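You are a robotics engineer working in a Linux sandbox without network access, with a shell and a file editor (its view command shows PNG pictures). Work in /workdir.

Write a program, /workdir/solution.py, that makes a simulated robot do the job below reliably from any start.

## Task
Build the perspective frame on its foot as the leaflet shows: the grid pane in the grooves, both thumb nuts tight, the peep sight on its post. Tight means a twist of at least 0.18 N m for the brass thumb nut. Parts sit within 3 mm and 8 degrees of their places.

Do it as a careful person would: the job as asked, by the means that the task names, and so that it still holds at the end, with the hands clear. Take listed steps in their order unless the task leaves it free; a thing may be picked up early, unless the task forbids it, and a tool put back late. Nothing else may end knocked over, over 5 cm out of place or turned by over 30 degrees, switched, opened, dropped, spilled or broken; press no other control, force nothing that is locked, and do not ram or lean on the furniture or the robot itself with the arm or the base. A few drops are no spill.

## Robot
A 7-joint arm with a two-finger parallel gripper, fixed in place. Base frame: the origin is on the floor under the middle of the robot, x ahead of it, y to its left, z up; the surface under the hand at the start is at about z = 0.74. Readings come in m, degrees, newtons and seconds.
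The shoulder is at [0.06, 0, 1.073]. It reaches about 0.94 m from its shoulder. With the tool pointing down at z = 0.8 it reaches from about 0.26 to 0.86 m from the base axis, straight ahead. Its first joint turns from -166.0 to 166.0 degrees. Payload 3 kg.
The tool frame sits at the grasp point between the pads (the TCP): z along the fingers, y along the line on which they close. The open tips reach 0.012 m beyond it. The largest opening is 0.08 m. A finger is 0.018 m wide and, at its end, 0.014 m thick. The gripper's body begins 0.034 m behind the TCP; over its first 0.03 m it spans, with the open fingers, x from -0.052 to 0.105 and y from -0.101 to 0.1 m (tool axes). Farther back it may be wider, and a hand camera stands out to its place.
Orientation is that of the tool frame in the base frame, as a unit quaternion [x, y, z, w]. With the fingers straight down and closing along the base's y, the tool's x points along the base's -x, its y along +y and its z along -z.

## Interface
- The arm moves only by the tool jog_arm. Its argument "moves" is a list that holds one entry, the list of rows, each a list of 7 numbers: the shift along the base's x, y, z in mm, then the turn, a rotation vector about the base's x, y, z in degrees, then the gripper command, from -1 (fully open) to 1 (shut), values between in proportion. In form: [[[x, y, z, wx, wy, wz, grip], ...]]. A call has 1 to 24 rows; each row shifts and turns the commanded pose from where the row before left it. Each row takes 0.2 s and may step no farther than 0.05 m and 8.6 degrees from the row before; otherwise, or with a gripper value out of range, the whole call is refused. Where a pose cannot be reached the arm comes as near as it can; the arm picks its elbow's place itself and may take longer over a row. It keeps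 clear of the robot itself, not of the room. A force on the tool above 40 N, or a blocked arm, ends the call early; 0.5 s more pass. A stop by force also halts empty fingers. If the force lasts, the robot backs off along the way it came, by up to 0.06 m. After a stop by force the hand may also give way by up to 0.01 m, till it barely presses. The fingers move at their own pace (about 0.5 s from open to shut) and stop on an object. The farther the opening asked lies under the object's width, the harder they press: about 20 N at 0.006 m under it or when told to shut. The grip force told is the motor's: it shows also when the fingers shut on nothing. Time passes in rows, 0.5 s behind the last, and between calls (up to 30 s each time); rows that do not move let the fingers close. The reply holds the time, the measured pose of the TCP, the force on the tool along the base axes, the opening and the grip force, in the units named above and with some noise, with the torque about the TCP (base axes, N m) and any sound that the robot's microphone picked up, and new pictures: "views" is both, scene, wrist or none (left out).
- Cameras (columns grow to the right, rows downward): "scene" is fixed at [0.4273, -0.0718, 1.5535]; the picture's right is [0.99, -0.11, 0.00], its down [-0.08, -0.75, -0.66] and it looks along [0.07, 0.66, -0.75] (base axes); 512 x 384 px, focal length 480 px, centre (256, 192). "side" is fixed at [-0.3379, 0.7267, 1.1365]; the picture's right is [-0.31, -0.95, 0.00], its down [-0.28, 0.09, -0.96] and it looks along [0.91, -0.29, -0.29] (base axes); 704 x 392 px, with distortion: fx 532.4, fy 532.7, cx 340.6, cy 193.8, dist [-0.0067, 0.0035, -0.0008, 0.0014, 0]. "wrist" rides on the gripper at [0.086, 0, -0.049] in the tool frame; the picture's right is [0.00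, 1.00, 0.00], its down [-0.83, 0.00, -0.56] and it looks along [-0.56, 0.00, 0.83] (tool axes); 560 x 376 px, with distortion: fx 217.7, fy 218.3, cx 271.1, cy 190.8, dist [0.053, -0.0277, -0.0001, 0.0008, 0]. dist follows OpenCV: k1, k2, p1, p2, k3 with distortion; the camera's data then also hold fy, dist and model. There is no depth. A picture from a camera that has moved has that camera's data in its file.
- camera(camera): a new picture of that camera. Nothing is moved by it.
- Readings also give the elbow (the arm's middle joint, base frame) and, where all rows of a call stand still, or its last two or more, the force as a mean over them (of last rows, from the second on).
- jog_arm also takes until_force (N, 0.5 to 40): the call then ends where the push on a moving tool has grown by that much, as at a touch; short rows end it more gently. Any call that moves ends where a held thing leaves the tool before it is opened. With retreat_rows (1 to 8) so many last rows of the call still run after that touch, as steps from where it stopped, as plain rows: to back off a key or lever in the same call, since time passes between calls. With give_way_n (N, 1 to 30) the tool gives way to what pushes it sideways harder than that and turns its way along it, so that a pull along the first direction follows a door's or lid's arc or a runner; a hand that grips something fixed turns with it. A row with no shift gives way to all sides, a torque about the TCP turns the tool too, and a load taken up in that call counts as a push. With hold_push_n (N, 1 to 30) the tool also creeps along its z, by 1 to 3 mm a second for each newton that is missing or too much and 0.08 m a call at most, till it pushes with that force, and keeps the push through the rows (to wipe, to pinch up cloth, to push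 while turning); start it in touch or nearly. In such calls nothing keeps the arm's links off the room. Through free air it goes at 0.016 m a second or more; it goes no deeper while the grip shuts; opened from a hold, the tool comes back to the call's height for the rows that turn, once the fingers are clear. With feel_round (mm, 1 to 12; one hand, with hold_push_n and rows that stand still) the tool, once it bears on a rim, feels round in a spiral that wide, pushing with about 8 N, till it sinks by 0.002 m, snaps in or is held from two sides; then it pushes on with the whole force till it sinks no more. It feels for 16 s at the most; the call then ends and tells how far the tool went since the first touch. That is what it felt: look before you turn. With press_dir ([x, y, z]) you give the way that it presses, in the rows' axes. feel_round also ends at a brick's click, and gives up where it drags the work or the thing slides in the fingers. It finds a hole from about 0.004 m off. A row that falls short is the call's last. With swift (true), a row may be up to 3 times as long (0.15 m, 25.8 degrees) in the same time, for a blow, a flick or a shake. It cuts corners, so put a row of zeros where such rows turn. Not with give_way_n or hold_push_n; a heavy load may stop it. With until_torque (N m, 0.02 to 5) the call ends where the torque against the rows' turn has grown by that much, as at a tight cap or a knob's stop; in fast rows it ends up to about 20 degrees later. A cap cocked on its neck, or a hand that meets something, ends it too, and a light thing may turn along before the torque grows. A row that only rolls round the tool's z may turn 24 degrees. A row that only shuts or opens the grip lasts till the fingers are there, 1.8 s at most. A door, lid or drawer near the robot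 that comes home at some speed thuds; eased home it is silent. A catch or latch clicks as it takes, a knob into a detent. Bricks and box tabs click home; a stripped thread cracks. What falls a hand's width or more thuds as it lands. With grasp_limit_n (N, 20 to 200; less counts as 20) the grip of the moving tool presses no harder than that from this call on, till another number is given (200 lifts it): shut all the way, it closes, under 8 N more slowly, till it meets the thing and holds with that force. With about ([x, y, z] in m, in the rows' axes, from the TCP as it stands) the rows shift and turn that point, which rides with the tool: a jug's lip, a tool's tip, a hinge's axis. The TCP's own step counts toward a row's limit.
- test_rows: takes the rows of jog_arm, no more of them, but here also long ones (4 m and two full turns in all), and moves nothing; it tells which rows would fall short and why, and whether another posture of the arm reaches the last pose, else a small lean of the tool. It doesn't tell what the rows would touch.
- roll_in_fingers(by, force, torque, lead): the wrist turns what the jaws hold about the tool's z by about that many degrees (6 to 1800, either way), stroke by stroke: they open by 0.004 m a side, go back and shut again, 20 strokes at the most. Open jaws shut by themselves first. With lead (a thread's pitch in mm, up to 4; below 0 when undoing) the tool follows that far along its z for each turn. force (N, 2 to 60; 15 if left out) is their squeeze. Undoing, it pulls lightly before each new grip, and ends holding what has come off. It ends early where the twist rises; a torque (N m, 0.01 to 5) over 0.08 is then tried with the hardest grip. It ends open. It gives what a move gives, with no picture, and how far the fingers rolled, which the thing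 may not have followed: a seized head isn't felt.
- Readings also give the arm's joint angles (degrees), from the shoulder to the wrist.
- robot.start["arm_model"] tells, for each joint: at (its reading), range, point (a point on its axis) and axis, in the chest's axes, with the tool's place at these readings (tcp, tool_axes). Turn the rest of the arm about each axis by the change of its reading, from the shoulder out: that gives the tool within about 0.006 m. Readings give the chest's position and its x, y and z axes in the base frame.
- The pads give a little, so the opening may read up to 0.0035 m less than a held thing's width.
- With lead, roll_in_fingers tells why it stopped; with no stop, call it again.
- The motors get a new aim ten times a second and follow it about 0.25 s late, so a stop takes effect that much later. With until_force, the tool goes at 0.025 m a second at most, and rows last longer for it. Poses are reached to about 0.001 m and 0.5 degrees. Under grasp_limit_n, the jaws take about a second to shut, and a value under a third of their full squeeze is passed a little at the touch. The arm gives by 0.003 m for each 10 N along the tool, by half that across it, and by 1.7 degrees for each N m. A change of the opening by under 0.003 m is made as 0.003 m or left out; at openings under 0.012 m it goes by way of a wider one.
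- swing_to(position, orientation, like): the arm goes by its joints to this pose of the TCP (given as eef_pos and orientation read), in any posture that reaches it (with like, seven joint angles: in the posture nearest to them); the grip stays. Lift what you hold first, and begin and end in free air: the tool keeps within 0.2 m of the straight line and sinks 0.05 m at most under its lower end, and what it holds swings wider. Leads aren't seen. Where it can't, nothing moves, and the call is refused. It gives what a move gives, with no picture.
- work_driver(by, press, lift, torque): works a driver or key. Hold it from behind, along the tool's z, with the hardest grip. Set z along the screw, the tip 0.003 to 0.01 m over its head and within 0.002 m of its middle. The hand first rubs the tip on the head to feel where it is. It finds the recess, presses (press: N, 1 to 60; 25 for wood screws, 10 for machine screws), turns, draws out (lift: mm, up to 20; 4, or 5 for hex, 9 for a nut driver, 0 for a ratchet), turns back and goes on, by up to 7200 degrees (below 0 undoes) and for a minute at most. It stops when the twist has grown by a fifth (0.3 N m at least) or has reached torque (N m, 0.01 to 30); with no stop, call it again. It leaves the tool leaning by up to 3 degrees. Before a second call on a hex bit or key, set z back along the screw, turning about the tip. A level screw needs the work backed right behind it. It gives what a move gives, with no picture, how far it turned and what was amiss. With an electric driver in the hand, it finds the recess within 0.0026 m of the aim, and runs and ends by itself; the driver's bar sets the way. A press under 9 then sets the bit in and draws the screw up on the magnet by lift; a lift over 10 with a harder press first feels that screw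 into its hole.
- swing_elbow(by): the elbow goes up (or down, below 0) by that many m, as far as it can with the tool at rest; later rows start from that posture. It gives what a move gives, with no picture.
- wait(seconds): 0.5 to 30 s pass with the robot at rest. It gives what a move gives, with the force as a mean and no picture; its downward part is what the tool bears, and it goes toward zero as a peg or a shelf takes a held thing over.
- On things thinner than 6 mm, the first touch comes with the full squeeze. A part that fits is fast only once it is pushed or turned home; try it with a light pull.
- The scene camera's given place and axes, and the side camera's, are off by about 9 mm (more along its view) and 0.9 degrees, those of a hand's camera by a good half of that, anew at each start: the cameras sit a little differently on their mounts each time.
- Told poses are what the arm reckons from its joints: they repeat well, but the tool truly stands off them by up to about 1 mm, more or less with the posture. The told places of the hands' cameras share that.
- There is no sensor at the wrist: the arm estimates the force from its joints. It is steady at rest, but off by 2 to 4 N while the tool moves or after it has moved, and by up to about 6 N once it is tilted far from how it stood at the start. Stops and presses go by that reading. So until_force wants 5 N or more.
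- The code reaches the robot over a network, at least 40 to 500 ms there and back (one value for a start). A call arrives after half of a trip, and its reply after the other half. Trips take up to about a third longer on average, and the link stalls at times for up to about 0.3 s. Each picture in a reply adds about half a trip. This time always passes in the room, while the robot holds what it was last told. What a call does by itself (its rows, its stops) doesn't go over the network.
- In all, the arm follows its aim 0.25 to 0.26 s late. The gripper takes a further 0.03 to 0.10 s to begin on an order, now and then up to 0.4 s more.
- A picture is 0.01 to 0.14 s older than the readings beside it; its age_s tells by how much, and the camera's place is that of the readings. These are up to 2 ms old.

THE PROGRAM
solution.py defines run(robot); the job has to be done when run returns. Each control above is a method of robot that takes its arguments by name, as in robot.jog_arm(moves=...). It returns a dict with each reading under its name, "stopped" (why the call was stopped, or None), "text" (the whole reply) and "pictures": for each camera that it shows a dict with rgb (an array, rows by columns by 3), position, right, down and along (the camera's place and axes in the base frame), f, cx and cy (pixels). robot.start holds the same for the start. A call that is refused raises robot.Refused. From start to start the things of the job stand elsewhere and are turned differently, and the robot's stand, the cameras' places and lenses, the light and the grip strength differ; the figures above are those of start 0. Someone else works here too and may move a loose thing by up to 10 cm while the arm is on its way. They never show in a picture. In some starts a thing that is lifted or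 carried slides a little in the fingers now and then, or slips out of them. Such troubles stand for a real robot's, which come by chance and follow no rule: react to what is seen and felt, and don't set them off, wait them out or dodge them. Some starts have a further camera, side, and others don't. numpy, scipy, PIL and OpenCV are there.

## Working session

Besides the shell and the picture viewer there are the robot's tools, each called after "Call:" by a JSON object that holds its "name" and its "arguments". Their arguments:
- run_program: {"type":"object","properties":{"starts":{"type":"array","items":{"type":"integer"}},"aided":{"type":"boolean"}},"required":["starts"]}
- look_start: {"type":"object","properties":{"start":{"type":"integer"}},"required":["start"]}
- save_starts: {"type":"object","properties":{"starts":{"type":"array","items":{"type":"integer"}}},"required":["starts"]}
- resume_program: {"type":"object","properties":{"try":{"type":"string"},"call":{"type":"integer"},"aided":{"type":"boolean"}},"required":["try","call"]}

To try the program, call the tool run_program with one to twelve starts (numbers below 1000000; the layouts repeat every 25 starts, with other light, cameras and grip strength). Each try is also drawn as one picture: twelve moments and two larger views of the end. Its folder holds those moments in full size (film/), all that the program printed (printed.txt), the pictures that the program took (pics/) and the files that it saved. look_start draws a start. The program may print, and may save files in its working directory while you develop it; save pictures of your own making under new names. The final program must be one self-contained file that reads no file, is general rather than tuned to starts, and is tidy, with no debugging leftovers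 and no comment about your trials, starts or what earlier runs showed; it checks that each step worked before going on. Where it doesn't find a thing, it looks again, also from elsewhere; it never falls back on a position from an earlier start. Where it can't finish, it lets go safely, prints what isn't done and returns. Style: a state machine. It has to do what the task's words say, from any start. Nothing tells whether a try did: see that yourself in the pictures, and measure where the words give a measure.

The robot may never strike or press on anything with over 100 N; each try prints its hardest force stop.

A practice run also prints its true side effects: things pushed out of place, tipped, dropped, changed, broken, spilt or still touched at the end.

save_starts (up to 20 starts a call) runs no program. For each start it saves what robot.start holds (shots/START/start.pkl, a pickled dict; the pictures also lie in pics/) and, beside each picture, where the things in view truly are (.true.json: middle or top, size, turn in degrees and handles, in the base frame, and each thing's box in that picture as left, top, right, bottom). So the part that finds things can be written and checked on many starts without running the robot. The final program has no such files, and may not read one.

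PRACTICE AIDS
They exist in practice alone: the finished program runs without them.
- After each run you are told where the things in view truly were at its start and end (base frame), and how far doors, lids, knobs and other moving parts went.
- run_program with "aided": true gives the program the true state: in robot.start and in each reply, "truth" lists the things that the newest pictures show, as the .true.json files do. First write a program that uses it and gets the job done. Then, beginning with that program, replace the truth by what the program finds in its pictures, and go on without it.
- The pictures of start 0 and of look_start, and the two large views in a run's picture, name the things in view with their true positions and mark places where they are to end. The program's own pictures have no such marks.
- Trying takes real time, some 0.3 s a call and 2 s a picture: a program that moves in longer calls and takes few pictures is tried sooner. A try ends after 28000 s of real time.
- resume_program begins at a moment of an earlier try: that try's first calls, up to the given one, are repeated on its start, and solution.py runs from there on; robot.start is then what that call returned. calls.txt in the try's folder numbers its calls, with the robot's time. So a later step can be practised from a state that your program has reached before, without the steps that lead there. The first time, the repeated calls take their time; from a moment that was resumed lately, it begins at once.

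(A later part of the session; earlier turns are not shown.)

View /workdir/v/a.png

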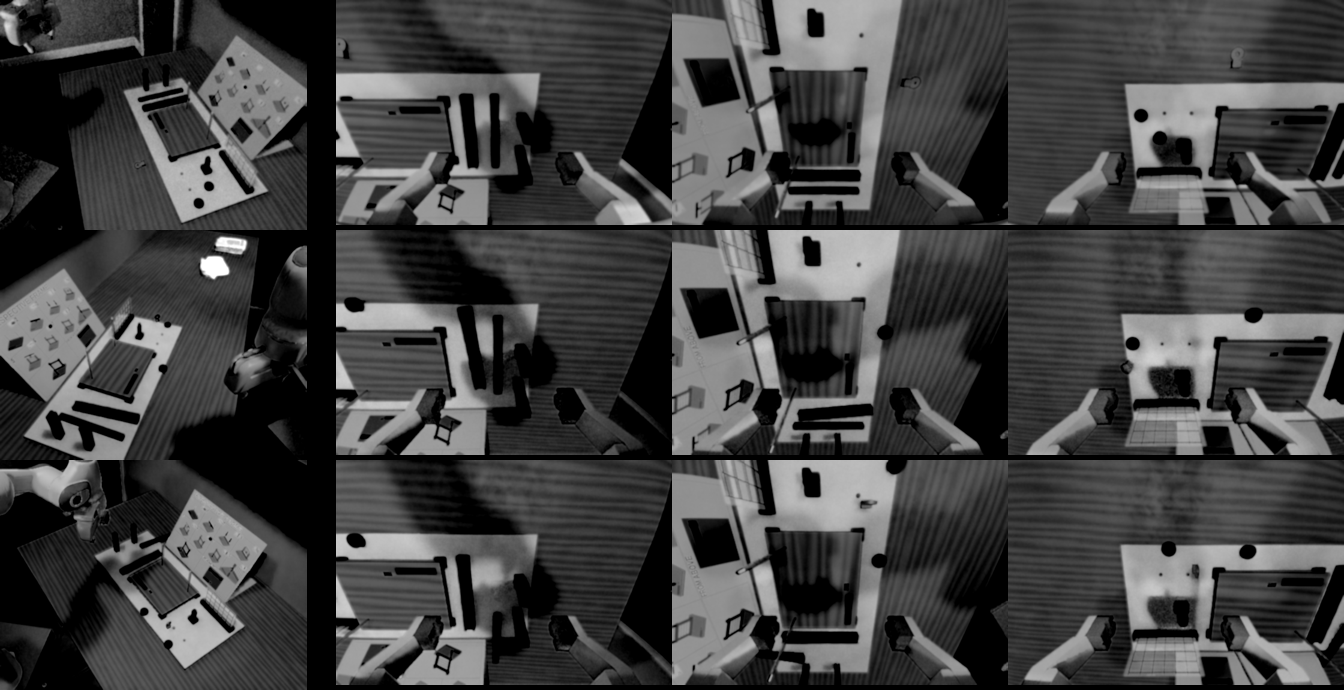

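```bash
cd /workdir && ls && wc -l src/*.py *.py && cat src/a_geometry.py src/b_models.py
```

```text
cal0.pkl
dbg.py
dims.pkl
dims_old.pkl
explore_head.py
geo0.py
lay.py
off.py
pics
runs
shots
solution.py
src
start0
survey.py
t1.py
t2.py
t3.py
t4.py
t5.py
t6.py
test_head.py
truth.py
v
vw.py
  179 src/a_geometry.py
  167 src/b_models.py
  226 src/c_vision.py
  145 src/d_arm.py
   22 dbg.py
   30 explore_head.py
   61 geo0.py
   16 lay.py
   18 off.py
  333 solution.py
   14 survey.py
   22 t1.py
   15 t2.py
   96 t3.py
   16 t4.py
   11 t5.py
   11 t6.py
  177 test_head.py
    8 truth.py
   10 vw.py
 1577 total
import itertools
import math

import cv2
import numpy as np
from scipy.spatial import cKDTree
from scipy.spatial.transform import Rotation

MM = 1e-3
X, Y, Z = np.eye(3)


# --------------------------------------------------------------------------------------
# Poses (4 x 4 matrices, metres) and solids
# --------------------------------------------------------------------------------------
def pose(position=(0, 0, 0), rotation=None):
    matrix = np.eye(4)
    matrix[:3, 3] = position
    if rotation is not None:
        matrix[:3, :3] = rotation
    return matrix


def shift(x=0.0, y=0.0, z=0.0):
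    return pose((x, y, z))


def turn(axis, degrees):
    vector = np.asarray(axis, float) * math.radians(degrees)
    return pose(rotation=cv2.Rodrigues(vector)[0])


def inverse(matrix):
    back = matrix[:3, :3].T
    return pose(-back @ matrix[:3, 3], back)


def carry(matrix, points):
    return points @ matrix[:3, :3].T + matrix[:3, 3]


def rotation_vector(rotation):
    return Rotation.from_matrix(rotation[:3, :3]).as_rotvec()


def tilt(rotation):
    """How far the z axis of a pose leans from the vertical, in degrees."""
    return angle_between(rotation[:3, 2], Z)


def nudge(matrix, step):
    """The pose shifted by step[:3] and turned by step[3:], both in its own axes."""
    return matrix @ pose(step[:3], cv2.Rodrigues(np.array(step[3:], float))[0])


def offset(first, second):
    """The step that nudges the first pose onto the second."""
    between = inverse(first) @ second
    return np.r_[between[:3, 3], rotation_vector(between)]


def unit(vector):
    return vector / np.maximum(np.linalg.norm(vector, axis=-1, keepdims=True), 1e-12)


def angle_between(first, second):
    return math.degrees(math.acos(np.clip(unit(first) @ unit(second), -1, 1)))


def rectangle(x0, x1, y0, y1):
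    return np.array([[x0, y0], [x1, y0], [x1, y1], [x0, y1]], float)


def centred(width, depth, x=0.0, y=0.0):
    return rectangle(x - width / 2, x + width / 2, y - depth / 2, y + depth / 2)


def ring(diameter, x=0.0, y=0.0, sides=20):
    angles = np.arange(sides) * 2 * np.pi / sides
    return np.c_[x + diameter / 2 * np.cos(angles), y + diameter / 2 * np.sin(angles)]


ALONG_X = pose(rotation=np.c_[Y, Z, X])
ALONG_Y = pose(rotation=np.c_[X, Z, -Y])


class Shape:
    """A rigid thing as convex solids plus the lines that show on it. Sizes are given in mm."""

    def __init__(self, spacing=2.0):
        self.spacing = spacing
        self.solids = []
        self.corners = []
        self.lines = []

    def solid(self, outline, low, high, frame=np.eye(4)):
        sides = np.roll(outline, -1, 0) - outline
        outward = unit(np.c_[sides[:, 1], -sides[:, 0], np.zeros(len(sides))])
        normals = np.vstack([outward, Z, -Z]) @ frame[:3, :3].T
        reach = np.r_[np.sum(outward[:, :2] * outline, 1), high, -low] * MM
        self.solids.append((normals, reach + normals @ frame[:3, 3]))
        corners = np.vstack([np.c_[outline, np.full(len(outline), z)] for z in (low, high)])
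        self.corners.append(carry(frame, corners * MM))
        return self

    def line(self, start, end, first, second, frame=np.eye(4), kind=0):
        """A line between two faces. Kind 0 is a crease, 1 shows only in outline, 2 is a dark stroke."""
        start, end = np.array(start, float), np.array(end, float)
        count = max(1, round(np.linalg.norm(end - start) / self.spacing))
        points = start + (np.arange(count)[:, None] + 0.5) / count * (end - start)
        axes = np.array([unit(end - start), first, second]) @ frame[:3, :3].T
        self.lines.append(np.c_[carry(frame, points * MM), np.tile(np.r_[axes.ravel(), kind], (count, 1))])
        return self

    def mark(self, outline, level, facing=1, frame=np.eye(4)):
        for start, end in zip(outline, np.roll(outline, -1, 0)):
            self.line((*start, level), (*end, level), facing * Z, facing * Z, frame)
        return self

    def prism(self, outline, low, high, frame=np.eye(4), pieces=None, ends=(True, True)):
        for piece in [outline] if pieces is None else pieces:
            self.solid(piece, low, high, frame)
        following = np.roll(outline, -1, 0)
        sides = following - outline
        outward = unit(np.c_[sides[:, 1], -sides[:, 0], np.zeros(len(sides))])
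        for k, (start, end) in enumerate(zip(outline, following)):
            for level, cap, shown in ((low, -Z, ends[0]), (high, Z, ends[1])):
                if shown:
                    self.line((*start, level), (*end, level), outward[k], cap, frame)
            rounded = outward[k] @ outward[k - 1] > 0.8
            self.line((*start, low), (*start, high), outward[k], outward[k - 1], frame, int(rounded))
        return self

    def finish(self):
        table = np.vstack(self.lines) if self.lines else np.zeros((0, 13))
        self.points, self.tangents, self.first, self.second = (table[:, k:k + 3] for k in (0, 3, 6, 9))
        self.kinds = table[:, 12].astype(int)
        self.hull = np.vstack(self.corners) if self.corners else self.points
        self.middle = (self.hull.min(0) + self.hull.max(0)) / 2
        self.radius = np.linalg.norm(self.hull - self.middle, axis=1).max()
        return self

    def blocks(self, eye, points, margin=0.25 * MM):
        """Which of the points this shape hides from the eye (both in the shape's own axes)."""
        hidden = np.zeros(len(points), bool)
        rays = points - eye
        along = np.clip(rays @ (self.middle - eye) / np.sum(rays * rays, 1), 0, 1)
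        near = np.flatnonzero(np.linalg.norm(eye + along[:, None] * rays - self.middle, axis=1) < self.radius + abs(margin))
        if not len(near):
            return hidden
        for normals, reach in self.solids:
            slope = rays[near] @ normals.T
            slope[np.abs(slope) < 1e-12] = 1e-12
            meet = (reach - margin - normals @ eye) / slope
            enter = np.where(slope < 0, meet, 0).max(1)
            leave = np.where(slope > 0, meet, 1).min(1)
            hidden[near] |= enter < leave
        return hidden

    def holds(self, points, margin=0.0):
        """Which of the points (in the shape's own axes) lie inside it, or within the margin of it."""
        inside = np.zeros(len(points), bool)
        for normals, reach in self.solids:
            inside |= (points @ normals.T - reach).max(1) < margin
        return inside

    def skin(self, spacing, depth=0.0):
        """Points spread over the surface, moved inward by depth."""
        found = []
        for (normals, reach), corners in zip(self.solids, self.corners):
            low, high = corners.min(0) + depth, corners.max(0) - depth
            steps = [np.linspace(a, b, max(2, math.ceil((b - a) / spacing) + 1)) for a, b in zip(low, high)]
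            grid = np.stack(np.meshgrid(*steps), -1).reshape(-1, 3)
            beyond = grid @ normals.T - reach + depth
            outmost = beyond.max(1)
            near = np.abs(outmost) < spacing / 2
            grid = grid[near] - normals[beyond[near].argmax(1)] * outmost[near, None]
            found.append(grid[(grid @ normals.T - reach + depth).max(1) < 0.3 * MM])
        return np.vstack(found)


# --------------------------------------------------------------------------------------
# The kit. Board axes: x along its length, y away from the robot, z up from the table (mm)
# --------------------------------------------------------------------------------------
TABLE_HEIGHT = 0.74
BOARD_SIZE = (680, 310)
BOARD_TOP = 12
FOOT_SIZE = (240, 190)
FOOT_TOP = 36
ROD_X, ROD_Y, ROD_TOP = 90, 60, 178
MORTISE_Y, MORTISE_DEPTH = -68, 12
SILL_FLOOR = 11
STILE_HEIGHT = 110
STILE_BORE = -2.5
RAIL_HEIGHT = 12
POST_SHOULDER = 61
HALF_TURN = turn(Z, 180)


def spot(x, y, z, heading=0.0):
    return shift(x * MM, y * MM, z * MM) @ turn(Z, heading)


def board_shape():
    shape = Shape(10).prism(centred(*BOARD_SIZE), 0, BOARD_TOP)
    shape.solid(centred(176, 22, 240, 90), BOARD_TOP, 30).solid(centred(34, 26, 200, 0), BOARD_TOP, 28.5)
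    for x, y in itertools.product((1, -1), repeat=2):
        shape.solid(centred(30, 8, x * 113, y * 99.5), BOARD_TOP, 21)
        shape.solid(centred(8, 30, x * 124.5, y * 88), BOARD_TOP, 21)
    for x in (183, 247):
        shape.solid(ring(6, x, -86, 8), BOARD_TOP, 17)
    for y in (-50, 50):
        shape.solid(ring(6, -305, y, 8), BOARD_TOP, 48)
    return shape.finish()


def foot_shape():
    shape = Shape(4).prism(centred(*FOOT_SIZE), 16, FOOT_TOP, ends=(False, True))
    shape.mark(centred(18.8, 10.8, 0, MORTISE_Y), FOOT_TOP).mark(rectangle(-110, -20, -83, -67), FOOT_TOP)
    for side in (1, -1):
        shape.prism(ring(6, side * ROD_X, ROD_Y, 16), FOOT_TOP, ROD_TOP, ends=(False, False))
    return shape.finish()


def room_shape():
    """The leaflet, leaning back behind the board, and the wall behind it."""
    leaflet = np.array([[174, 0], [330, 0], [330, 272], [318, 272]], float)
    return Shape().solid(leaflet, -215, 215, ALONG_X).solid(rectangle(-700, 700, 330, 500), 0, 900).finish()


def sill_shape():
    section = np.array([[-13.4, 0], [13.4, 0], [13.4, 18], [11, 18], [11, SILL_FLOOR],
                        [-11, SILL_FLOOR], [-11, 18], [-13.4, 18]])
    pieces = [rectangle(-13.4, 13.4, 0, SILL_FLOOR), rectangle(-13.4, -11, 0, 18), rectangle(11, 13.4, 0, 18)]
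    shape = Shape(2.5).prism(section, -108, 108, ALONG_X, pieces)
    for side in (1, -1):
        shape.mark(ring(7, side * ROD_X, 0, 12), SILL_FLOOR).mark(ring(7, side * ROD_X, 0, 12), 0, -1)
    return shape.finish()


def rail_shape():
    shape = Shape(2.5).prism(centred(216, 18), 0, RAIL_HEIGHT)
    for side in (1, -1):
        shape.mark(ring(7, side * ROD_X, 0, 12), RAIL_HEIGHT).mark(ring(7, side * ROD_X, 0, 12), 0, -1)
    return shape.finish()


def stile_shape():
    section = np.array([[-11.5, -9], [11.5, -9], [11.5, -2.5], [5.5, -2.5], [5.5, 2.5], [11.5, 2.5],
                        [11.5, 9], [-11.5, 9]])
    pieces = [rectangle(-11.5, 5.5, -9, 9), rectangle(0, 11.5, -9, -2.5), rectangle(0, 11.5, 2.5, 9)]
    bore = ring(7, STILE_BORE, 0, 12)
    return Shape().prism(section, 0, STILE_HEIGHT, pieces=pieces).mark(bore, STILE_HEIGHT).mark(bore, 0, -1).finish()


def pane_shape():
    shape = Shape(3).prism(centred(163, 3.6), 0, 109)
    for face in (1, -1):
        for x in range(-72, 73, 24):
            shape.line((x, face * 1.8, 6.5), (x, face * 1.8, 102.5), face * Y, face * Y, kind=2)
        for z in np.arange(6.5, 103, 24):
            shape.line((-72, face * 1.8, z), (72, face * 1.8, z), face * Y, face * Y, kind=2)
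    return shape.finish()


def nut_shape():
    hole = ring(6.6, sides=12)
    return Shape().prism(ring(28, sides=14), 0, 14).mark(hole, 14).mark(hole, 0, -1).finish()


def post_shape():
    return Shape().prism(centred(18, 10), 0, POST_SHOULDER).prism(centred(11, 6), POST_SHOULDER, 70.5).finish()


def sight_shape():
    shape = Shape(1.5).prism(centred(20, 14), 0, 16).prism(ring(30, 0, 29, 28), -2.5, 2.5, ALONG_Y)
    for face in (1, -1):
        shape.mark(ring(7, 0, 29, 12), face * 2.5, face, ALONG_Y)
    return shape.finish()


class Kind:
    """What is known of one sort of part.

    rests: the turns that lay it on one of its steady sides. twins: the turns that leave it unchanged.
    grips: for the jaws, (closing axis, width, points to close on), in mm.
    """

    def __init__(self, name, shape, colour, rests, twins, grips):
        self.name, self.shape, self.colour, self.grips = name, shape, colour, grips
        self.rests = [np.eye(4)] + [turn(axis, degrees) for axis, degrees in rests]
        middle = pose(shape.middle)
        self.twins = [np.eye(4)] + [middle @ turn(axis, 180) @ inverse(middle) for axis in twins]


ON_ANY_SIDE = [(X, 90), (X, -90), (Y, 90), (Y, -90)]
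ALONG_A_BAR = (0, 26, -26, 50, -50, 72, -72)
SILL = Kind("sill", sill_shape(), "wood", [(X, 90), (X, 180)], [Z],
            [(Y, 26.8, [(x, 0, 11) for x in ALONG_A_BAR]), (Z, 18, [(x, 0, 9) for x in ALONG_A_BAR])])
RAIL = Kind("head rail", rail_shape(), "wood", [(X, 90)], [X, Y, Z],
            [(axis, width, [(x, 0, 6) for x in ALONG_A_BAR]) for axis, width in ((Y, 18), (Z, 12))])
STILE = Kind("stile", stile_shape(), "wood", ON_ANY_SIDE, [X],
             [(axis, width, [(0, 0, z) for z in (98, 80, 55, 30, 12)]) for axis, width in ((X, 23), (Y, 18))])
PANE = Kind("grid pane", pane_shape(), "grid", [(X, 90)], [X, Y, Z],
            [(Y, 3.6, [(x, 0, z) for x in (0, 25, -25, 50, -50, 68, -68) for z in (99, 10)])])
NUT = Kind("thumb nut", nut_shape(), "brass", [(X, 45), (X, 90)], [X], [(Y, 27.3, [(0, 0, 7)])])
POST = Kind("post", post_shape(), "wood", ON_ANY_SIDE, [Z],
            [(axis, width, [(0, 0, z) for z in (51, 38)]) for axis, width in ((X, 18), (Y, 10))])
SIGHT = Kind("peep sight", sight_shape(), "black", [(X, 99), (Y, 80), (Y, 90), (Y, 100)], [Z],
             [(Y, 14, [(0, 0, 10)]), (Y, 5, [(0, 0, 30)]), (X, 20, [(0, 0, 7), (0, 0, 4)]), (X, 30, [(0, 0, 29)])])
BOARD, FOOT, ROOM = board_shape(), foot_shape(), room_shape()
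HOLDERS = {STILE: [spot(-302.5, 50, BOARD_TOP), spot(-302.5, -50, BOARD_TOP)],
           PANE: [spot(240, 90, 16)], POST: [spot(200, 0, 16)]}


# --------------------------------------------------------------------------------------
# The hand, in tool axes
# --------------------------------------------------------------------------------------
CAMERA_TILT = math.radians(34.2)
CAMERA_MOUNT = pose((0.0858, 0, -0.0484), np.c_[Y, [-math.cos(CAMERA_TILT), 0, -math.sin(CAMERA_TILT)],
                                                [-math.sin(CAMERA_TILT), 0, math.cos(CAMERA_TILT)]])
POINTING_DOWN = pose(rotation=np.diag([-1.0, 1.0, -1.0]))


def palm_shape():
    body = np.array([[-32, -126], [32, -126], [32, -90], [21, -34], [-21, -34], [-32, -90]], float)
    shape = Shape().solid(body, -103, 103, ALONG_Y).solid(rectangle(-52, -20, -18, 18), -86, -44)
    shape.solid(centred(27, 27), -23, 4, CAMERA_MOUNT)
    shape.solid(np.array([[20, -100], [26, -110], [90, -68], [84, -58]], float), -6, 6, ALONG_Y)
    shape.solid(ring(96, sides=12), -265, -105).solid(rectangle(-38, 38, -92, 0), -160, -105)
    return shape.finish()


def finger_shape(opening, spare=0.0):
    """Both fingers at this opening (m), made thicker all round by spare (mm)."""
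    shape = Shape()
    inner = opening / 2 / MM - spare
    for side in (np.eye(4), HALF_TURN):
        shape.solid(rectangle(-9 - spare, 9 + spare, inner, inner + 14 + 2 * spare), -9, 12 + spare, side)
        shank = np.array([[inner + 7, -40], [inner + 27 + 2 * spare, -40], [inner + 27 + 2 * spare, -28],
                          [inner + 16 + 2 * spare, -7], [inner + 3, -7]])
        shape.solid(shank, -10.5 - spare, 10.5 + spare, side @ ALONG_X)
    return shape.finish()


PALM = palm_shape()
```

```bash
cd /workdir && cat src/c_vision.py
```

```text
# --------------------------------------------------------------------------------------
# Seeing: a known shape is laid over a picture and moved until its lines meet the edges there
# --------------------------------------------------------------------------------------
class Picture:
    """A picture with its camera. A wrist picture also knows the tool pose and the fingers in it."""

    LENS_RADIUS = 1.12

    def __init__(self, data, arm=None, mount=None):
        self.rgb = data["rgb"]
        self.height, self.width = self.rgb.shape[:2]
        self.focal = np.array([data["f"], data.get("fy", data["f"])])
        self.centre = np.array([data["cx"], data["cy"]])
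        self.bend = np.array(data.get("dist", np.zeros(5)), float)
        self.tone = cv2.GaussianBlur((255 * (self.rgb / 255.0) ** 1.5).astype(np.float32), (0, 0), 0.6)
        axes = Rotation.from_matrix(np.c_[data["right"], data["down"], data["along"]]).as_matrix()
        self.camera = pose(data["position"], axes)
        self.screens = []
        self.colours = {}
        if arm is not None:
            self.tool = pose(arm.pose[:3, 3], axes @ CAMERA_MOUNT[:3, :3].T)
            self.camera = self.tool @ mount
            self.screens = [(finger_shape(arm.opening, 1.5), self.tool)]

    def project(self, points):
        """The pixels of points in the base frame, and which of them the picture covers."""
        local = (points - self.camera[:3, 3]) @ self.camera[:3, :3]
        depth = np.maximum(local[..., 2], 1e-3)
        x, y = local[..., 0] / depth, local[..., 1] / depth
        square = np.minimum(x * x + y * y, 2.5)
        k1, k2, p1, p2, k3 = self.bend
        scale = 1 + square * (k1 + square * (k2 + square * k3))
        pixels = np.stack([x * scale + 2 * p1 * x * y + p2 * (square + 2 * x * x),
                           y * scale + 2 * p2 * x * y + p1 * (square + 2 * y * y)], -1) * self.focal + self.centre
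        covered = (depth > 0.02) & (square < self.LENS_RADIUS ** 2) & (pixels[..., 0] > 3) & (pixels[..., 1] > 3)
        return pixels, covered & (pixels[..., 0] < self.width - 4) & (pixels[..., 1] < self.height - 4)

    def sample(self, image, points):
        """The values of an image at points in the base frame; zero where it does not cover them."""
        pixels, covered = self.project(points)
        pixels = (pixels * covered[..., None] + 0.5).astype(int)
        values = image[pixels[..., 1], pixels[..., 0]]
        values[~covered] = 0
        return values

    def edges(self, pixels, normals, reach, strokes):
        """How far along each normal the nearest clear edge (or dark stroke) lies, and its contrast."""
        steps = np.arange(-reach - 1.5, reach + 1.6, 0.5)
        profile = 0
        for aside in (-1, 0, 1):
            spots = (pixels + aside * normals[:, ::-1] * [-1, 1])[:, None] + steps[:, None] * normals[:, None]
            profile = profile + cv2.remap(self.tone, spots.astype(np.float32), None, cv2.INTER_CUBIC,
                                          borderMode=cv2.BORDER_REPLICATE) / 3
        profile = profile / (profile.mean((1, 2), keepdims=True) + 20)
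        contrast = np.linalg.norm(profile[:, 2:] - profile[:, :-2], axis=2)
        if strokes.any():
            grey = profile[strokes].mean(2)
            before, after = grey[:, :-6], grey[:, 6:]
            trough = np.maximum(0, (before + after) / 2 - grey[:, 3:-3] - 0.25 * np.abs(before - after))
            contrast[strokes] = np.pad(trough, ((0, 0), (2, 2)), "edge")
        steps, middle = steps[2:-2], contrast[:, 1:-1]
        peaks = (middle >= contrast[:, :-2]) & (middle > contrast[:, 2:])
        merit = peaks * np.minimum(middle, 0.25) * np.exp(-0.5 * (steps / (0.6 * reach)) ** 2)
        rows, best = np.arange(len(pixels)), merit.argmax(1)
        left, peak, right = (contrast[rows, best + k] for k in range(3))
        between = np.clip(0.5 * (left - right) / np.minimum(left - 2 * peak + right, -1e-9), -0.5, 0.5)
        return steps[best] + 0.5 * between, peak * (merit[rows, best] > 0)


class Outline:
    """The points on a shape's lines that one picture can show, with the shape at a given place."""

    def __init__(self, picture, shape, place, screens):
        self.picture, self.shape = picture, shape
        eye = picture.camera[:3, 3]
        to_eye = carry(inverse(place), eye) - shape.points
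        first, second = (np.sum(to_eye * face, 1) > 0 for face in (shape.first, shape.second))
        points = carry(place, shape.points)
        pixels, covered = picture.project(points)
        shown = np.flatnonzero(covered & np.where(shape.kinds == 1, first != second, first | second))
        for screen, where in [(shape, place)] + picture.screens + screens:
            back = inverse(where)
            shown = shown[~screen.blocks(carry(back, eye), carry(back, points[shown]))]
        self.shown = shown
        _, pixels, self.normals, length = self.lay(place)
        self.share = np.minimum(1, length * shape.spacing * MM / 3) * np.where(self.crowded(pixels), 0.15, 1)
        outward = (shape.first + shape.second)[shown] @ place[:3, :3].T
        side = np.sum((picture.project(points[shown] + 1e-4 * outward)[0] - pixels) * self.normals, 1)
        self.rim = np.sign(side) * (first != second)[shown]

    def crowded(self, pixels):
        """Points with another line so close beside them that the two edges run together."""
        crowded = np.zeros(len(pixels), bool)
        if len(pixels):
            one, other = cKDTree(pixels).query_pairs(4.0, output_type="ndarray").T
            gap = np.abs(np.sum((pixels[one] - pixels[other]) * self.normals[one], 1))
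            alike = np.abs(np.sum(self.normals[one] * self.normals[other], 1)) > 0.97
            close = alike & (gap > 0.5) & (gap < 2.2)
            crowded[one[close]] = crowded[other[close]] = True
        return crowded

    def lay(self, place):
        points = carry(place, self.shape.points[self.shown])
        pixels = self.picture.project(points)[0]
        along = self.picture.project(points + 1e-4 * self.shape.tangents[self.shown] @ place[:3, :3].T)[0] - pixels
        return points, pixels, unit(along)[:, ::-1] * [-1, 1], np.linalg.norm(along, axis=1) / 1e-4

    def measure(self, place, reach):
        """Finds the edges; keeps their misses (pixels), weights and slopes (pixels for each metre)."""
        self.points, pixels, normals, _ = self.lay(place)
        self.miss, contrast = self.picture.edges(pixels, normals, reach, self.shape.kinds[self.shown] == 2)
        self.slope = np.stack([np.sum((self.picture.project(self.points + 1e-6 * axis)[0] - pixels) * normals, 1)
                               for axis in (X, Y, Z)], 1) / 1e-6
        clear = np.clip((contrast - 0.05) / 0.12, 0, 1)
        self.weight = 4 * self.share * clear / (1 + (self.miss / max(0.45, reach / 3)) ** 2) ** 2
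        self.met = clear * np.exp(-0.5 * (self.miss / 0.7) ** 2)

    def motion(self, frame):
        """How the lines move in the picture for a nudge of the frame that carries the shape."""
        turning = np.cross(self.points - frame[:3, 3], self.slope)
        return np.c_[self.slope @ frame[:3, :3], turning @ frame[:3, :3]]


def spread(across, up, lean, twist):
    """Standard deviations of a pose: mm across and along z, degrees of lean and of twist about z."""
    return np.r_[np.array([across, across, up]) * MM, np.radians([lean, lean, twist])]


class Fit:
    """A shape fitted to pictures, starting from a guess that may be off by doubt along the frame's axes.

    support is the part of its outline that lies on edges, evidence the amount of line that does.
    """

    def __init__(self, pictures, shape, guess, doubt, screens, reaches=(4, 3, 2, 1.5, 1.5), frame=None):
        origin = pose(carry(guess, shape.middle)) if frame is None else frame
        frame, self.place = origin, guess
        self.support = self.evidence = self.amount = 0.0
        for turn_number, reach in enumerate(reaches):
            if turn_number % 3 == 0:
                outlines = [Outline(picture, shape, self.place, screens) for picture in pictures]
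                outlines = [outline for outline in outlines if len(outline.shown) > 5]
                if not outlines:
                    return
            normal = np.diag(np.r_[doubt, 0.2] ** -2.0)
            pull = -normal @ np.r_[offset(origin, frame), 0]
            for outline in outlines:
                outline.measure(self.place, reach)
                slopes = np.c_[outline.motion(frame), outline.rim]
                normal += slopes.T @ (slopes * outline.weight[:, None])
                pull += slopes.T @ (outline.weight * outline.miss)
            frame = nudge(frame, np.linalg.solve(normal, pull)[:6])
            self.place = frame @ inverse(origin) @ guess
        share, met, rim, strokes = (np.concatenate(values) for values in zip(
            *[(o.share, o.met, o.rim, shape.kinds[o.shown] == 2) for o in outlines]))
        telling = share * np.where((rim != 0) | strokes, 1, 0.3)
        self.amount = telling.sum()
        self.evidence = telling @ met
        self.support = self.evidence / (self.amount + 2)


def calibrate(pictures, board):
    """Fits the camera's seat on the hand, the board and the foot to pictures from several sides."""
    places = [board, board]
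    mount, slips = CAMERA_MOUNT, np.zeros((len(pictures), 6))
    doubts = np.r_[[8 * MM] * 3, [0.02] * 3, spread(20, 2, 0.02, 3), spread(20, 2, 0.02, 3),
                   np.tile(spread(0.35, 0.35, 0.06, 0.06), len(pictures))]
    for reach in (10, 10, 7, 7, 5, 4, 3, 2, 2, 1.5, 1.5):
        normal = np.diag(doubts ** -2.0)
        pull = -normal @ np.r_[offset(CAMERA_MOUNT, mount), offset(board, places[0]), offset(board, places[1]), slips.ravel()]
        tie = np.diag(spread(1, 0.1, 0.02, 0.5) ** -2.0)
        normal[6:18, 6:18] += np.block([[tie, -tie], [-tie, tie]])
        pull[6:18] += np.outer([1, -1], tie @ offset(*places)).ravel()
        met = amount = 0
        for number, picture in enumerate(pictures):
            tool = nudge(picture.tool, slips[number])
            picture.camera = tool @ mount
            for index, shape in enumerate((BOARD, FOOT)):
                outline = Outline(picture, shape, places[index], [((FOOT, BOARD)[index], places[1 - index])])
                if len(outline.shown) < 5:
                    continue
                outline.measure(places[index], reach)
                slopes = np.zeros((len(outline.shown), len(doubts)))
                slopes[:, :6] = -outline.motion(picture.camera)
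                slopes[:, 6 + 6 * index:12 + 6 * index] = outline.motion(places[index])
                slopes[:, 18 + 6 * number:24 + 6 * number] = -outline.motion(tool)
                normal += slopes.T @ (slopes * outline.weight[:, None])
                pull += slopes.T @ (outline.weight * outline.miss)
                met, amount = met + outline.share @ outline.met, amount + outline.share.sum()
        step = np.linalg.solve(normal, pull).reshape(-1, 6)
        mount, slips = nudge(mount, step[0]), slips + step[3:]
        places = [nudge(place, change) for place, change in zip(places, step[1:3])]
    for picture, slip in zip(pictures, slips):
        picture.camera = nudge(picture.tool, slip) @ mount
    DEBUG.slips = slips  # DEBUG
    return mount, places[0], places[1], met / max(amount, 1)


def find_board(pictures, shoulder):
    """A rough place for the board: a blue-grey oblong with the pale foot on it, or None."""
    cell = 5 * MM
    xs, ys = np.meshgrid(np.arange(-1.1, 1.1, cell), np.arange(-1.1, 1.1, cell))
    ground = np.stack([xs, ys, np.full(xs.shape, TABLE_HEIGHT + BOARD_TOP * MM)], -1)
    votes = np.zeros(xs.shape, np.float32)
    for picture in pictures:
        colour = cv2.GaussianBlur(picture.rgb.astype(np.float32), (0, 0), 1) + 8
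        blueness = np.log(colour[..., 2] / colour[..., 0])
        usual = np.median(blueness[colour[..., 1] > np.median(colour[..., 1])])
        votes += picture.sample(np.clip((blueness - usual - 0.3) / 0.12, -1, 1), ground) / len(pictures)
    xs, ys = np.meshgrid(*[np.arange(-80, 81) * cell / MM] * 2)
    best, found = 0.3, None
    for heading in np.arange(0, 180, 1.5):
        x, y = np.abs(np.tensordot(turn(Z, -heading)[:2, :2], [xs, ys], 1))
        inside = (x < BOARD_SIZE[0] / 2) & (y < BOARD_SIZE[1] / 2)
        around = (x < BOARD_SIZE[0] / 2 + 20) & (y < BOARD_SIZE[1] / 2 + 20) & ~inside
        inside &= (x > FOOT_SIZE[0] / 2 + 15) | (y > FOOT_SIZE[1] / 2 + 15)
        pattern = (inside / inside.sum() - around / around.sum()).astype(np.float32) / 2
        _, merit, _, (column, row) = cv2.minMaxLoc(cv2.filter2D(votes, -1, pattern))
        if merit > best:
            best, found = merit, shift(*ground[row, column, :2], TABLE_HEIGHT) @ turn(Z, heading)
    DEBUG.merit = best  # DEBUG
    if found is not None and found[:3, 1] @ (found[:3, 3] - shoulder) < 0:
        found = found @ HALF_TURN
    return found
```

```bash
cd /workdir && cat src/d_arm.py dbg.py off.py survey.py t5.py lay.py
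```

```text
# --------------------------------------------------------------------------------------
# The arm: its joints, and the moves that it is asked to make
# --------------------------------------------------------------------------------------
UPPER_ARM = np.array([0.0825, 0.0, 0.316])
FOREARM = np.array([-0.0825, 0.0, 0.384])
WRIST_OFFSET = 0.088
HAND_LENGTH = 0.207
FULL_OPENING = 0.08


def about(axis, angles):
    """A stack of rotation matrices, one for each angle (radians)."""
    return Rotation.from_rotvec(np.asarray(angles)[:, None] * axis).as_matrix()


def roll_bend_roll(rotations):
    return np.c_[np.arctan2(rotations[:, 1, 2], rotations[:, 0, 2]),
                 np.arccos(np.clip(rotations[:, 2, 2], -1, 1)),
                 np.arctan2(rotations[:, 2, 1], -rotations[:, 2, 0])]


class Linkage:
    """Forward and inverse kinematics for stacks of poses. Joint angles are in degrees."""

    def __init__(self, start):
        model = start["arm_model"]
        self.shoulder = np.array(start["chest position"]) + model["point"][0]
        self.low, self.high = np.array(model["range"]).T

    def forward(self, joints):
        """The tool poses, elbows and wrists at these joint angles."""
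        q = np.radians(np.atleast_2d(joints)).T
        upper = about(Z, q[0]) @ about(Y, q[1]) @ about(Z, q[2])
        lower = upper @ about(Y, q[3])
        hand = lower @ about(Z, q[4]) @ about(Y, q[5])
        elbow = self.shoulder + upper @ UPPER_ARM
        wrist = elbow + lower @ FOREARM
        tools = np.tile(np.eye(4), (len(wrist), 1, 1))
        tools[:, :3, :3] = hand @ about(Z, q[6])
        tools[:, :3, 3] = wrist + hand @ [-WRIST_OFFSET, 0, HAND_LENGTH]
        return tools, elbow, wrist

    def solve(self, tools, swivel=0.0):
        """Joint angles with the elbow swung out by swivel, and how far the wrist is from the shoulder."""
        fingers = tools[:, :3, 2]
        hub = tools[:, :3, 3] - HAND_LENGTH * fingers - self.shoulder
        first, second = np.linalg.norm(UPPER_ARM), np.linalg.norm(FOREARM)
        kinks = math.atan2(UPPER_ARM[0], UPPER_ARM[2]), math.atan2(-FOREARM[0], FOREARM[2])
        along = hub
        for _ in range(6):
            outward = unit(along - np.sum(along * fingers, 1)[:, None] * fingers)
            wrist = hub - WRIST_OFFSET * outward
            stretch = np.linalg.norm(wrist, axis=1)
            bend = np.arccos(np.clip((stretch ** 2 - first ** 2 - second ** 2) / (2 * first * second), -1, 1))
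            lift = np.arccos(wrist[:, 2] / stretch) - kinks[0]
            lift -= np.arctan2(second * np.sin(bend), first + second * np.cos(bend))
            heading = np.arctan2(wrist[:, 1], wrist[:, 0])
            upper = about(unit(wrist), np.radians(swivel + 0 * bend)) @ about(Z, heading) @ about(Y, lift)
            lower = upper @ about(Y, bend + sum(kinks))
            along = lower[:, :, 2]
        base = roll_bend_roll(upper)
        backward = np.cos(base[:, 0] - heading) < 0
        base[backward] = base[backward] * [1, -1, 1] - np.pi * np.sign(base[backward]) * [1, 0, 1]
        joints = np.degrees(np.c_[base, bend + sum(kinks), roll_bend_roll(lower.transpose(0, 2, 1) @ tools[:, :3, :3])])
        middle = (self.low[6] + self.high[6]) / 2
        joints[:, 6] = (joints[:, 6] - middle + 180) % 360 + middle - 180
        return joints, stretch

    def strain(self, joints, stretch):
        """How awkward these postures are: 0 is at ease, infinity is out of reach."""
        room = np.minimum(joints - self.low, self.high - joints).min(1)
        strain = np.maximum(0, (stretch - 0.695) / 0.011) ** 2 + np.maximum(0, (18 - room) / 10) ** 2
        strain += np.maximum(0, (35 - joints[:, 5]) / 15) ** 2 + np.maximum(0, (np.abs(joints[:, 4]) - 100) / 40) ** 2
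        return np.where((stretch < 0.7175) & (room > 3) & (joints[:, 5] > 14), strain, np.inf)

    def posture(self, tools):
        """The easiest posture for each tool pose, and its strain."""
        tools = np.reshape(tools, (-1, 4, 4))
        joints, stretch = self.solve(tools)
        strain = self.strain(joints, stretch)
        cramped = np.flatnonzero((strain > 1) & (stretch < 0.705))
        for swivel in (30, -30, 55, -55) if len(cramped) else ():
            other, reach = self.solve(tools[cramped], swivel)
            cost = self.strain(other, reach) + abs(swivel) / 25
            better = cost < strain[cramped]
            joints[cramped[better]], strain[cramped[better]] = other[better], cost[better]
        return joints, strain


class Arm:
    """Moves the tool. Every move is reckoned from the measured pose, so errors never pile up."""

    ROW_SHIFT = 0.045
    ROW_TURN = 8.3
    ROWS = 24

    def __init__(self, robot):
        self.robot = robot
        self.linkage = Linkage(robot.start)
        self.squeeze = -1.0
        self.read(robot.start)

    def read(self, reply):
        self.reply = reply
        self.pose = pose(reply["eef_pos"], Rotation.from_quat(reply["orientation"]).as_matrix())
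        self.joints = np.array(reply["joint angles"], float)
        self.force = np.array(reply["ft_force"], float)
        self.torque = np.array(reply["ft_torque"], float)
        self.opening = reply["opening"]
        self.stopped = reply["stopped"]
        DEBUG.reply(self)  # DEBUG
        return not self.stopped

    def jog(self, rows, **options):
        """Runs rows of (shift in mm, turn in degrees). True if they all ran."""
        rows = [[float(value) for value in row[:6]] + [self.squeeze] for row in rows]
        for first in range(0, len(rows), self.ROWS):
            if not self.read(self.robot.jog_arm(moves=[rows[first:first + self.ROWS]], **options)):
                return False
        return True

    def rows(self, start, goal, pace=ROW_SHIFT):
        way = goal[:3, 3] - start[:3, 3]
        twist = np.degrees(rotation_vector(goal @ inverse(start)))
        count = max(1, math.ceil(max(np.linalg.norm(way) / pace, np.linalg.norm(twist) / self.ROW_TURN)))
        return [np.r_[way / MM, twist] / count] * count

    def move(self, goal, pace=ROW_SHIFT, **options):
        return self.jog(self.rows(self.pose, goal, pace), **options)

    def rest(self, **options):
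        return self.jog([np.zeros(6)], **options)

    def grip(self, opening):
        self.squeeze = float(np.clip(1 - 2 * opening / FULL_OPENING, -1, 1))
        self.rest()

    def swing(self, goal, joints):
        try:
            return self.read(self.robot.swing_to(position=goal[:3, 3].tolist(), like=joints.tolist(),
                                                 orientation=Rotation.from_matrix(goal[:3, :3]).as_quat().tolist()))
        except self.robot.Refused:
            return False
import pickle, time, sys
np.set_printoptions(precision=2, suppress=True, linewidth=220)
class DEBUG:
    B = np.eye(4); log = []; verbose = True; out = None; calls = 0
    @classmethod
    def say(c, *a):
        if c.out is None: c.out = open('debug.txt', 'w')
        print(*a, file=c.out, flush=True)
    @classmethod
    def reply(c, arm):
        c.calls += 1
        if not c.verbose: return
        l = arm.reply; o = inverse(c.B) @ arm.pose; R = c.B[:3, :3].T
        skip = ('time_s','eef_pos','orientation','ft_force','ft_torque','opening','grip_force','joint angles','elbow','chest position','chest axes',"joints allow a turn about the tool's z of",'mean force','stops so far','truth')
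        extra = [x[:150] for x in l['text'].split('\n') if x.split(':')[0] not in skip and not x.startswith(('picture','wrist','scene','side'))]
        c.say('   .%d t%.0f' % (c.calls - 1, l['time_s']), o[:3, 3] * 1000, 'F', (R @ arm.force).round(1), 'T', R @ arm.torque, 'op %.1f %.0f' % (l['opening'] * 1000, l['grip_force']), 'q', arm.joints.round().astype(int), (l['stopped'] or '')[:90], extra or '')
    @classmethod
    def keep(c, name, data):
        c.log.append((name, data))
    @classmethod
    def save(c):
        pickle.dump(c.log, open('log.pkl', 'wb'))
import pickle,glob,time,os,sys,types
for f in sorted(glob.glob('/workdir/src/*.py')):
    exec(compile(open(f).read(),f,'exec'))
    if f.endswith('a_geometry.py'): exec(open('/workdir/dbg.py').read())
DEBUG.out=sys.stdout
from vw import sheet,Image
def fake(r): return types.SimpleNamespace(pose=pose(r['eef_pos'],Rotation.from_quat(r['orientation']).as_matrix()),opening=r['opening'])
def pic(r,mount=CAMERA_MOUNT): return Picture(r['pictures']['wrist'],fake(r),mount)
def surveys(): return sorted(glob.glob('/workdir/runs/00[89]_*/log.pkl'))
def draw(p,things,scale=2,gam=0.7,flip=True,crop=None):
    im=cv2.resize((255*(p.rgb/255.)**gam).astype(np.uint8),None,fx=scale,fy=scale,interpolation=cv2.INTER_CUBIC)
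    for s,T in things:
        o=Outline(p,s,T,[t for t in things if t[1] is not T or t[0] is not s])
        if not len(o.shown): continue
        for u,sh in zip((o.lay(T)[1]+0.5)*scale-0.5,o.share): cv2.circle(im,(int(round(u[0]*16)),int(round(u[1]*16))),10,(0,255,0) if sh>0.16 else (255,0,255),-1,cv2.LINE_AA,4)
    if crop is not None:
        c=p.project(np.array(crop[0]))[0]*scale; r=int(crop[1]*scale); im=cv2.getRectSubPix(im,(2*r,2*r),(float(np.clip(round(c[0]),0,im.shape[1]-1)),float(np.clip(round(c[1]),0,im.shape[0]-1))))
    return im[::-1,::-1].copy() if flip else im
DOWN=pose(rotation=np.diag([-1.,1,-1]))
def run(robot):
    arm=Arm(robot)
    t=[t for t in robot.start['truth'] if t['name']=='sight post'][0]
    B=shift(t['centre'][0],t['centre'][1],0.74)@turn(Z,-45)@shift(-0.2); DEBUG.B=B
    P=lambda x,y,z,h,p=0,r=0:B@shift(x*MM,y*MM,z*MM)@turn(Z,h)@turn(Y,-p)@turn(X,r)@DOWN
    DEBUG.keep('start',robot.start); DEBUG.keep('B',B)
    for v in [(-110,-70,250,10,0),(-250,-110,250,90,-12),(-130,-40,250,175,0),(0,-70,240,235,-18),(70,-40,240,180,-12),(0,-130,240,90,18),(130,-90,240,10,0),(230,-120,240,90,-15),(280,-100,240,165,0)]:
        G=P(*v); q,s=arm.linkage.posture(G); DEBUG.say(v,q[0],s)
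        t0=time.time()
        if not arm.swing(G,q[0]): DEBUG.say('refused'); continue
        arm.rest(views='wrist'); DEBUG.say('err',offset(G,arm.pose)*1000,'fk',offset(arm.linkage.forward(arm.joints)[0][0],arm.pose)*1000,time.time()-t0)
        DEBUG.keep('view',arm.reply)
    DEBUG.save()
from off import *
out={}
for f in surveys():
    L=pickle.load(open(f,'rb')); st=L[0][1]; B=L[1][1]
    t0=time.time(); b=find_board([Picture(st['pictures'][k]) for k in st['pictures'] if k!='wrist'],np.array([.06,0,1.07])); t1=time.time()
    e=offset(B,b); m1=DEBUG.merit
    P=[pic(r) for n,r in L if n=='view']
    b=find_board(P,np.array([.06,0,1.07])); e2=offset(B,b); t2=time.time()
    M,bo,fo,s=calibrate(P,b); out[f]=(M,bo,fo,[p.camera for p in P])
    print(f[-11:-8],'%.2f %.2f'%(m1,DEBUG.merit),(e[:2]*1000).round(),np.degrees(e[5]).round(1),(e2[:2]*1000).round(),np.degrees(e2[5]).round(1),'sup %.2f'%s,(offset(CAMERA_MOUNT,M)*1000).round(1),(offset(B,bo)*1000).round(1)[[0,1,2,5]],(offset(bo,fo)*1000).round(2)[[0,1,5]],DEBUG.slips.std(0)*1000,'%.1f %.1f %.1f'%(t1-t0,t2-t1,time.time()-t2))
pickle.dump(out,open('cal.pkl','wb'))
from truth import *
import math
def board(T):
    b=[t for t in T if t['name']=='sight post'][0]
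    a=math.radians(-45); R=np.array([[math.cos(a),math.sin(a)],[-math.sin(a),math.cos(a)]])
    return np.array(b['centre'][:2])-R.T@[.2,0],R
if __name__=='__main__':
  for i in range(25):
    s,T=load(i)
    c,R=board(T)
    out=[]
    for t in T:
        if t['name'] in('lipped sill','head rail','peep sight','brass thumb nut'):
            p=R@(np.array(t['centre'][:2])-c[:2])*1000
            out.append('%s(%d,%d,%d y%d t%d)'%(t['name'].split()[-1][:3],p[0],p[1],(t['centre'][2]-.74)*1000,(t['yaw']+45+180)%360-180,t['tilt']))
    print(i,(R@(c[:2]-[.06,0])*1000).round(),' '.join(out), len(s['pictures']))
```

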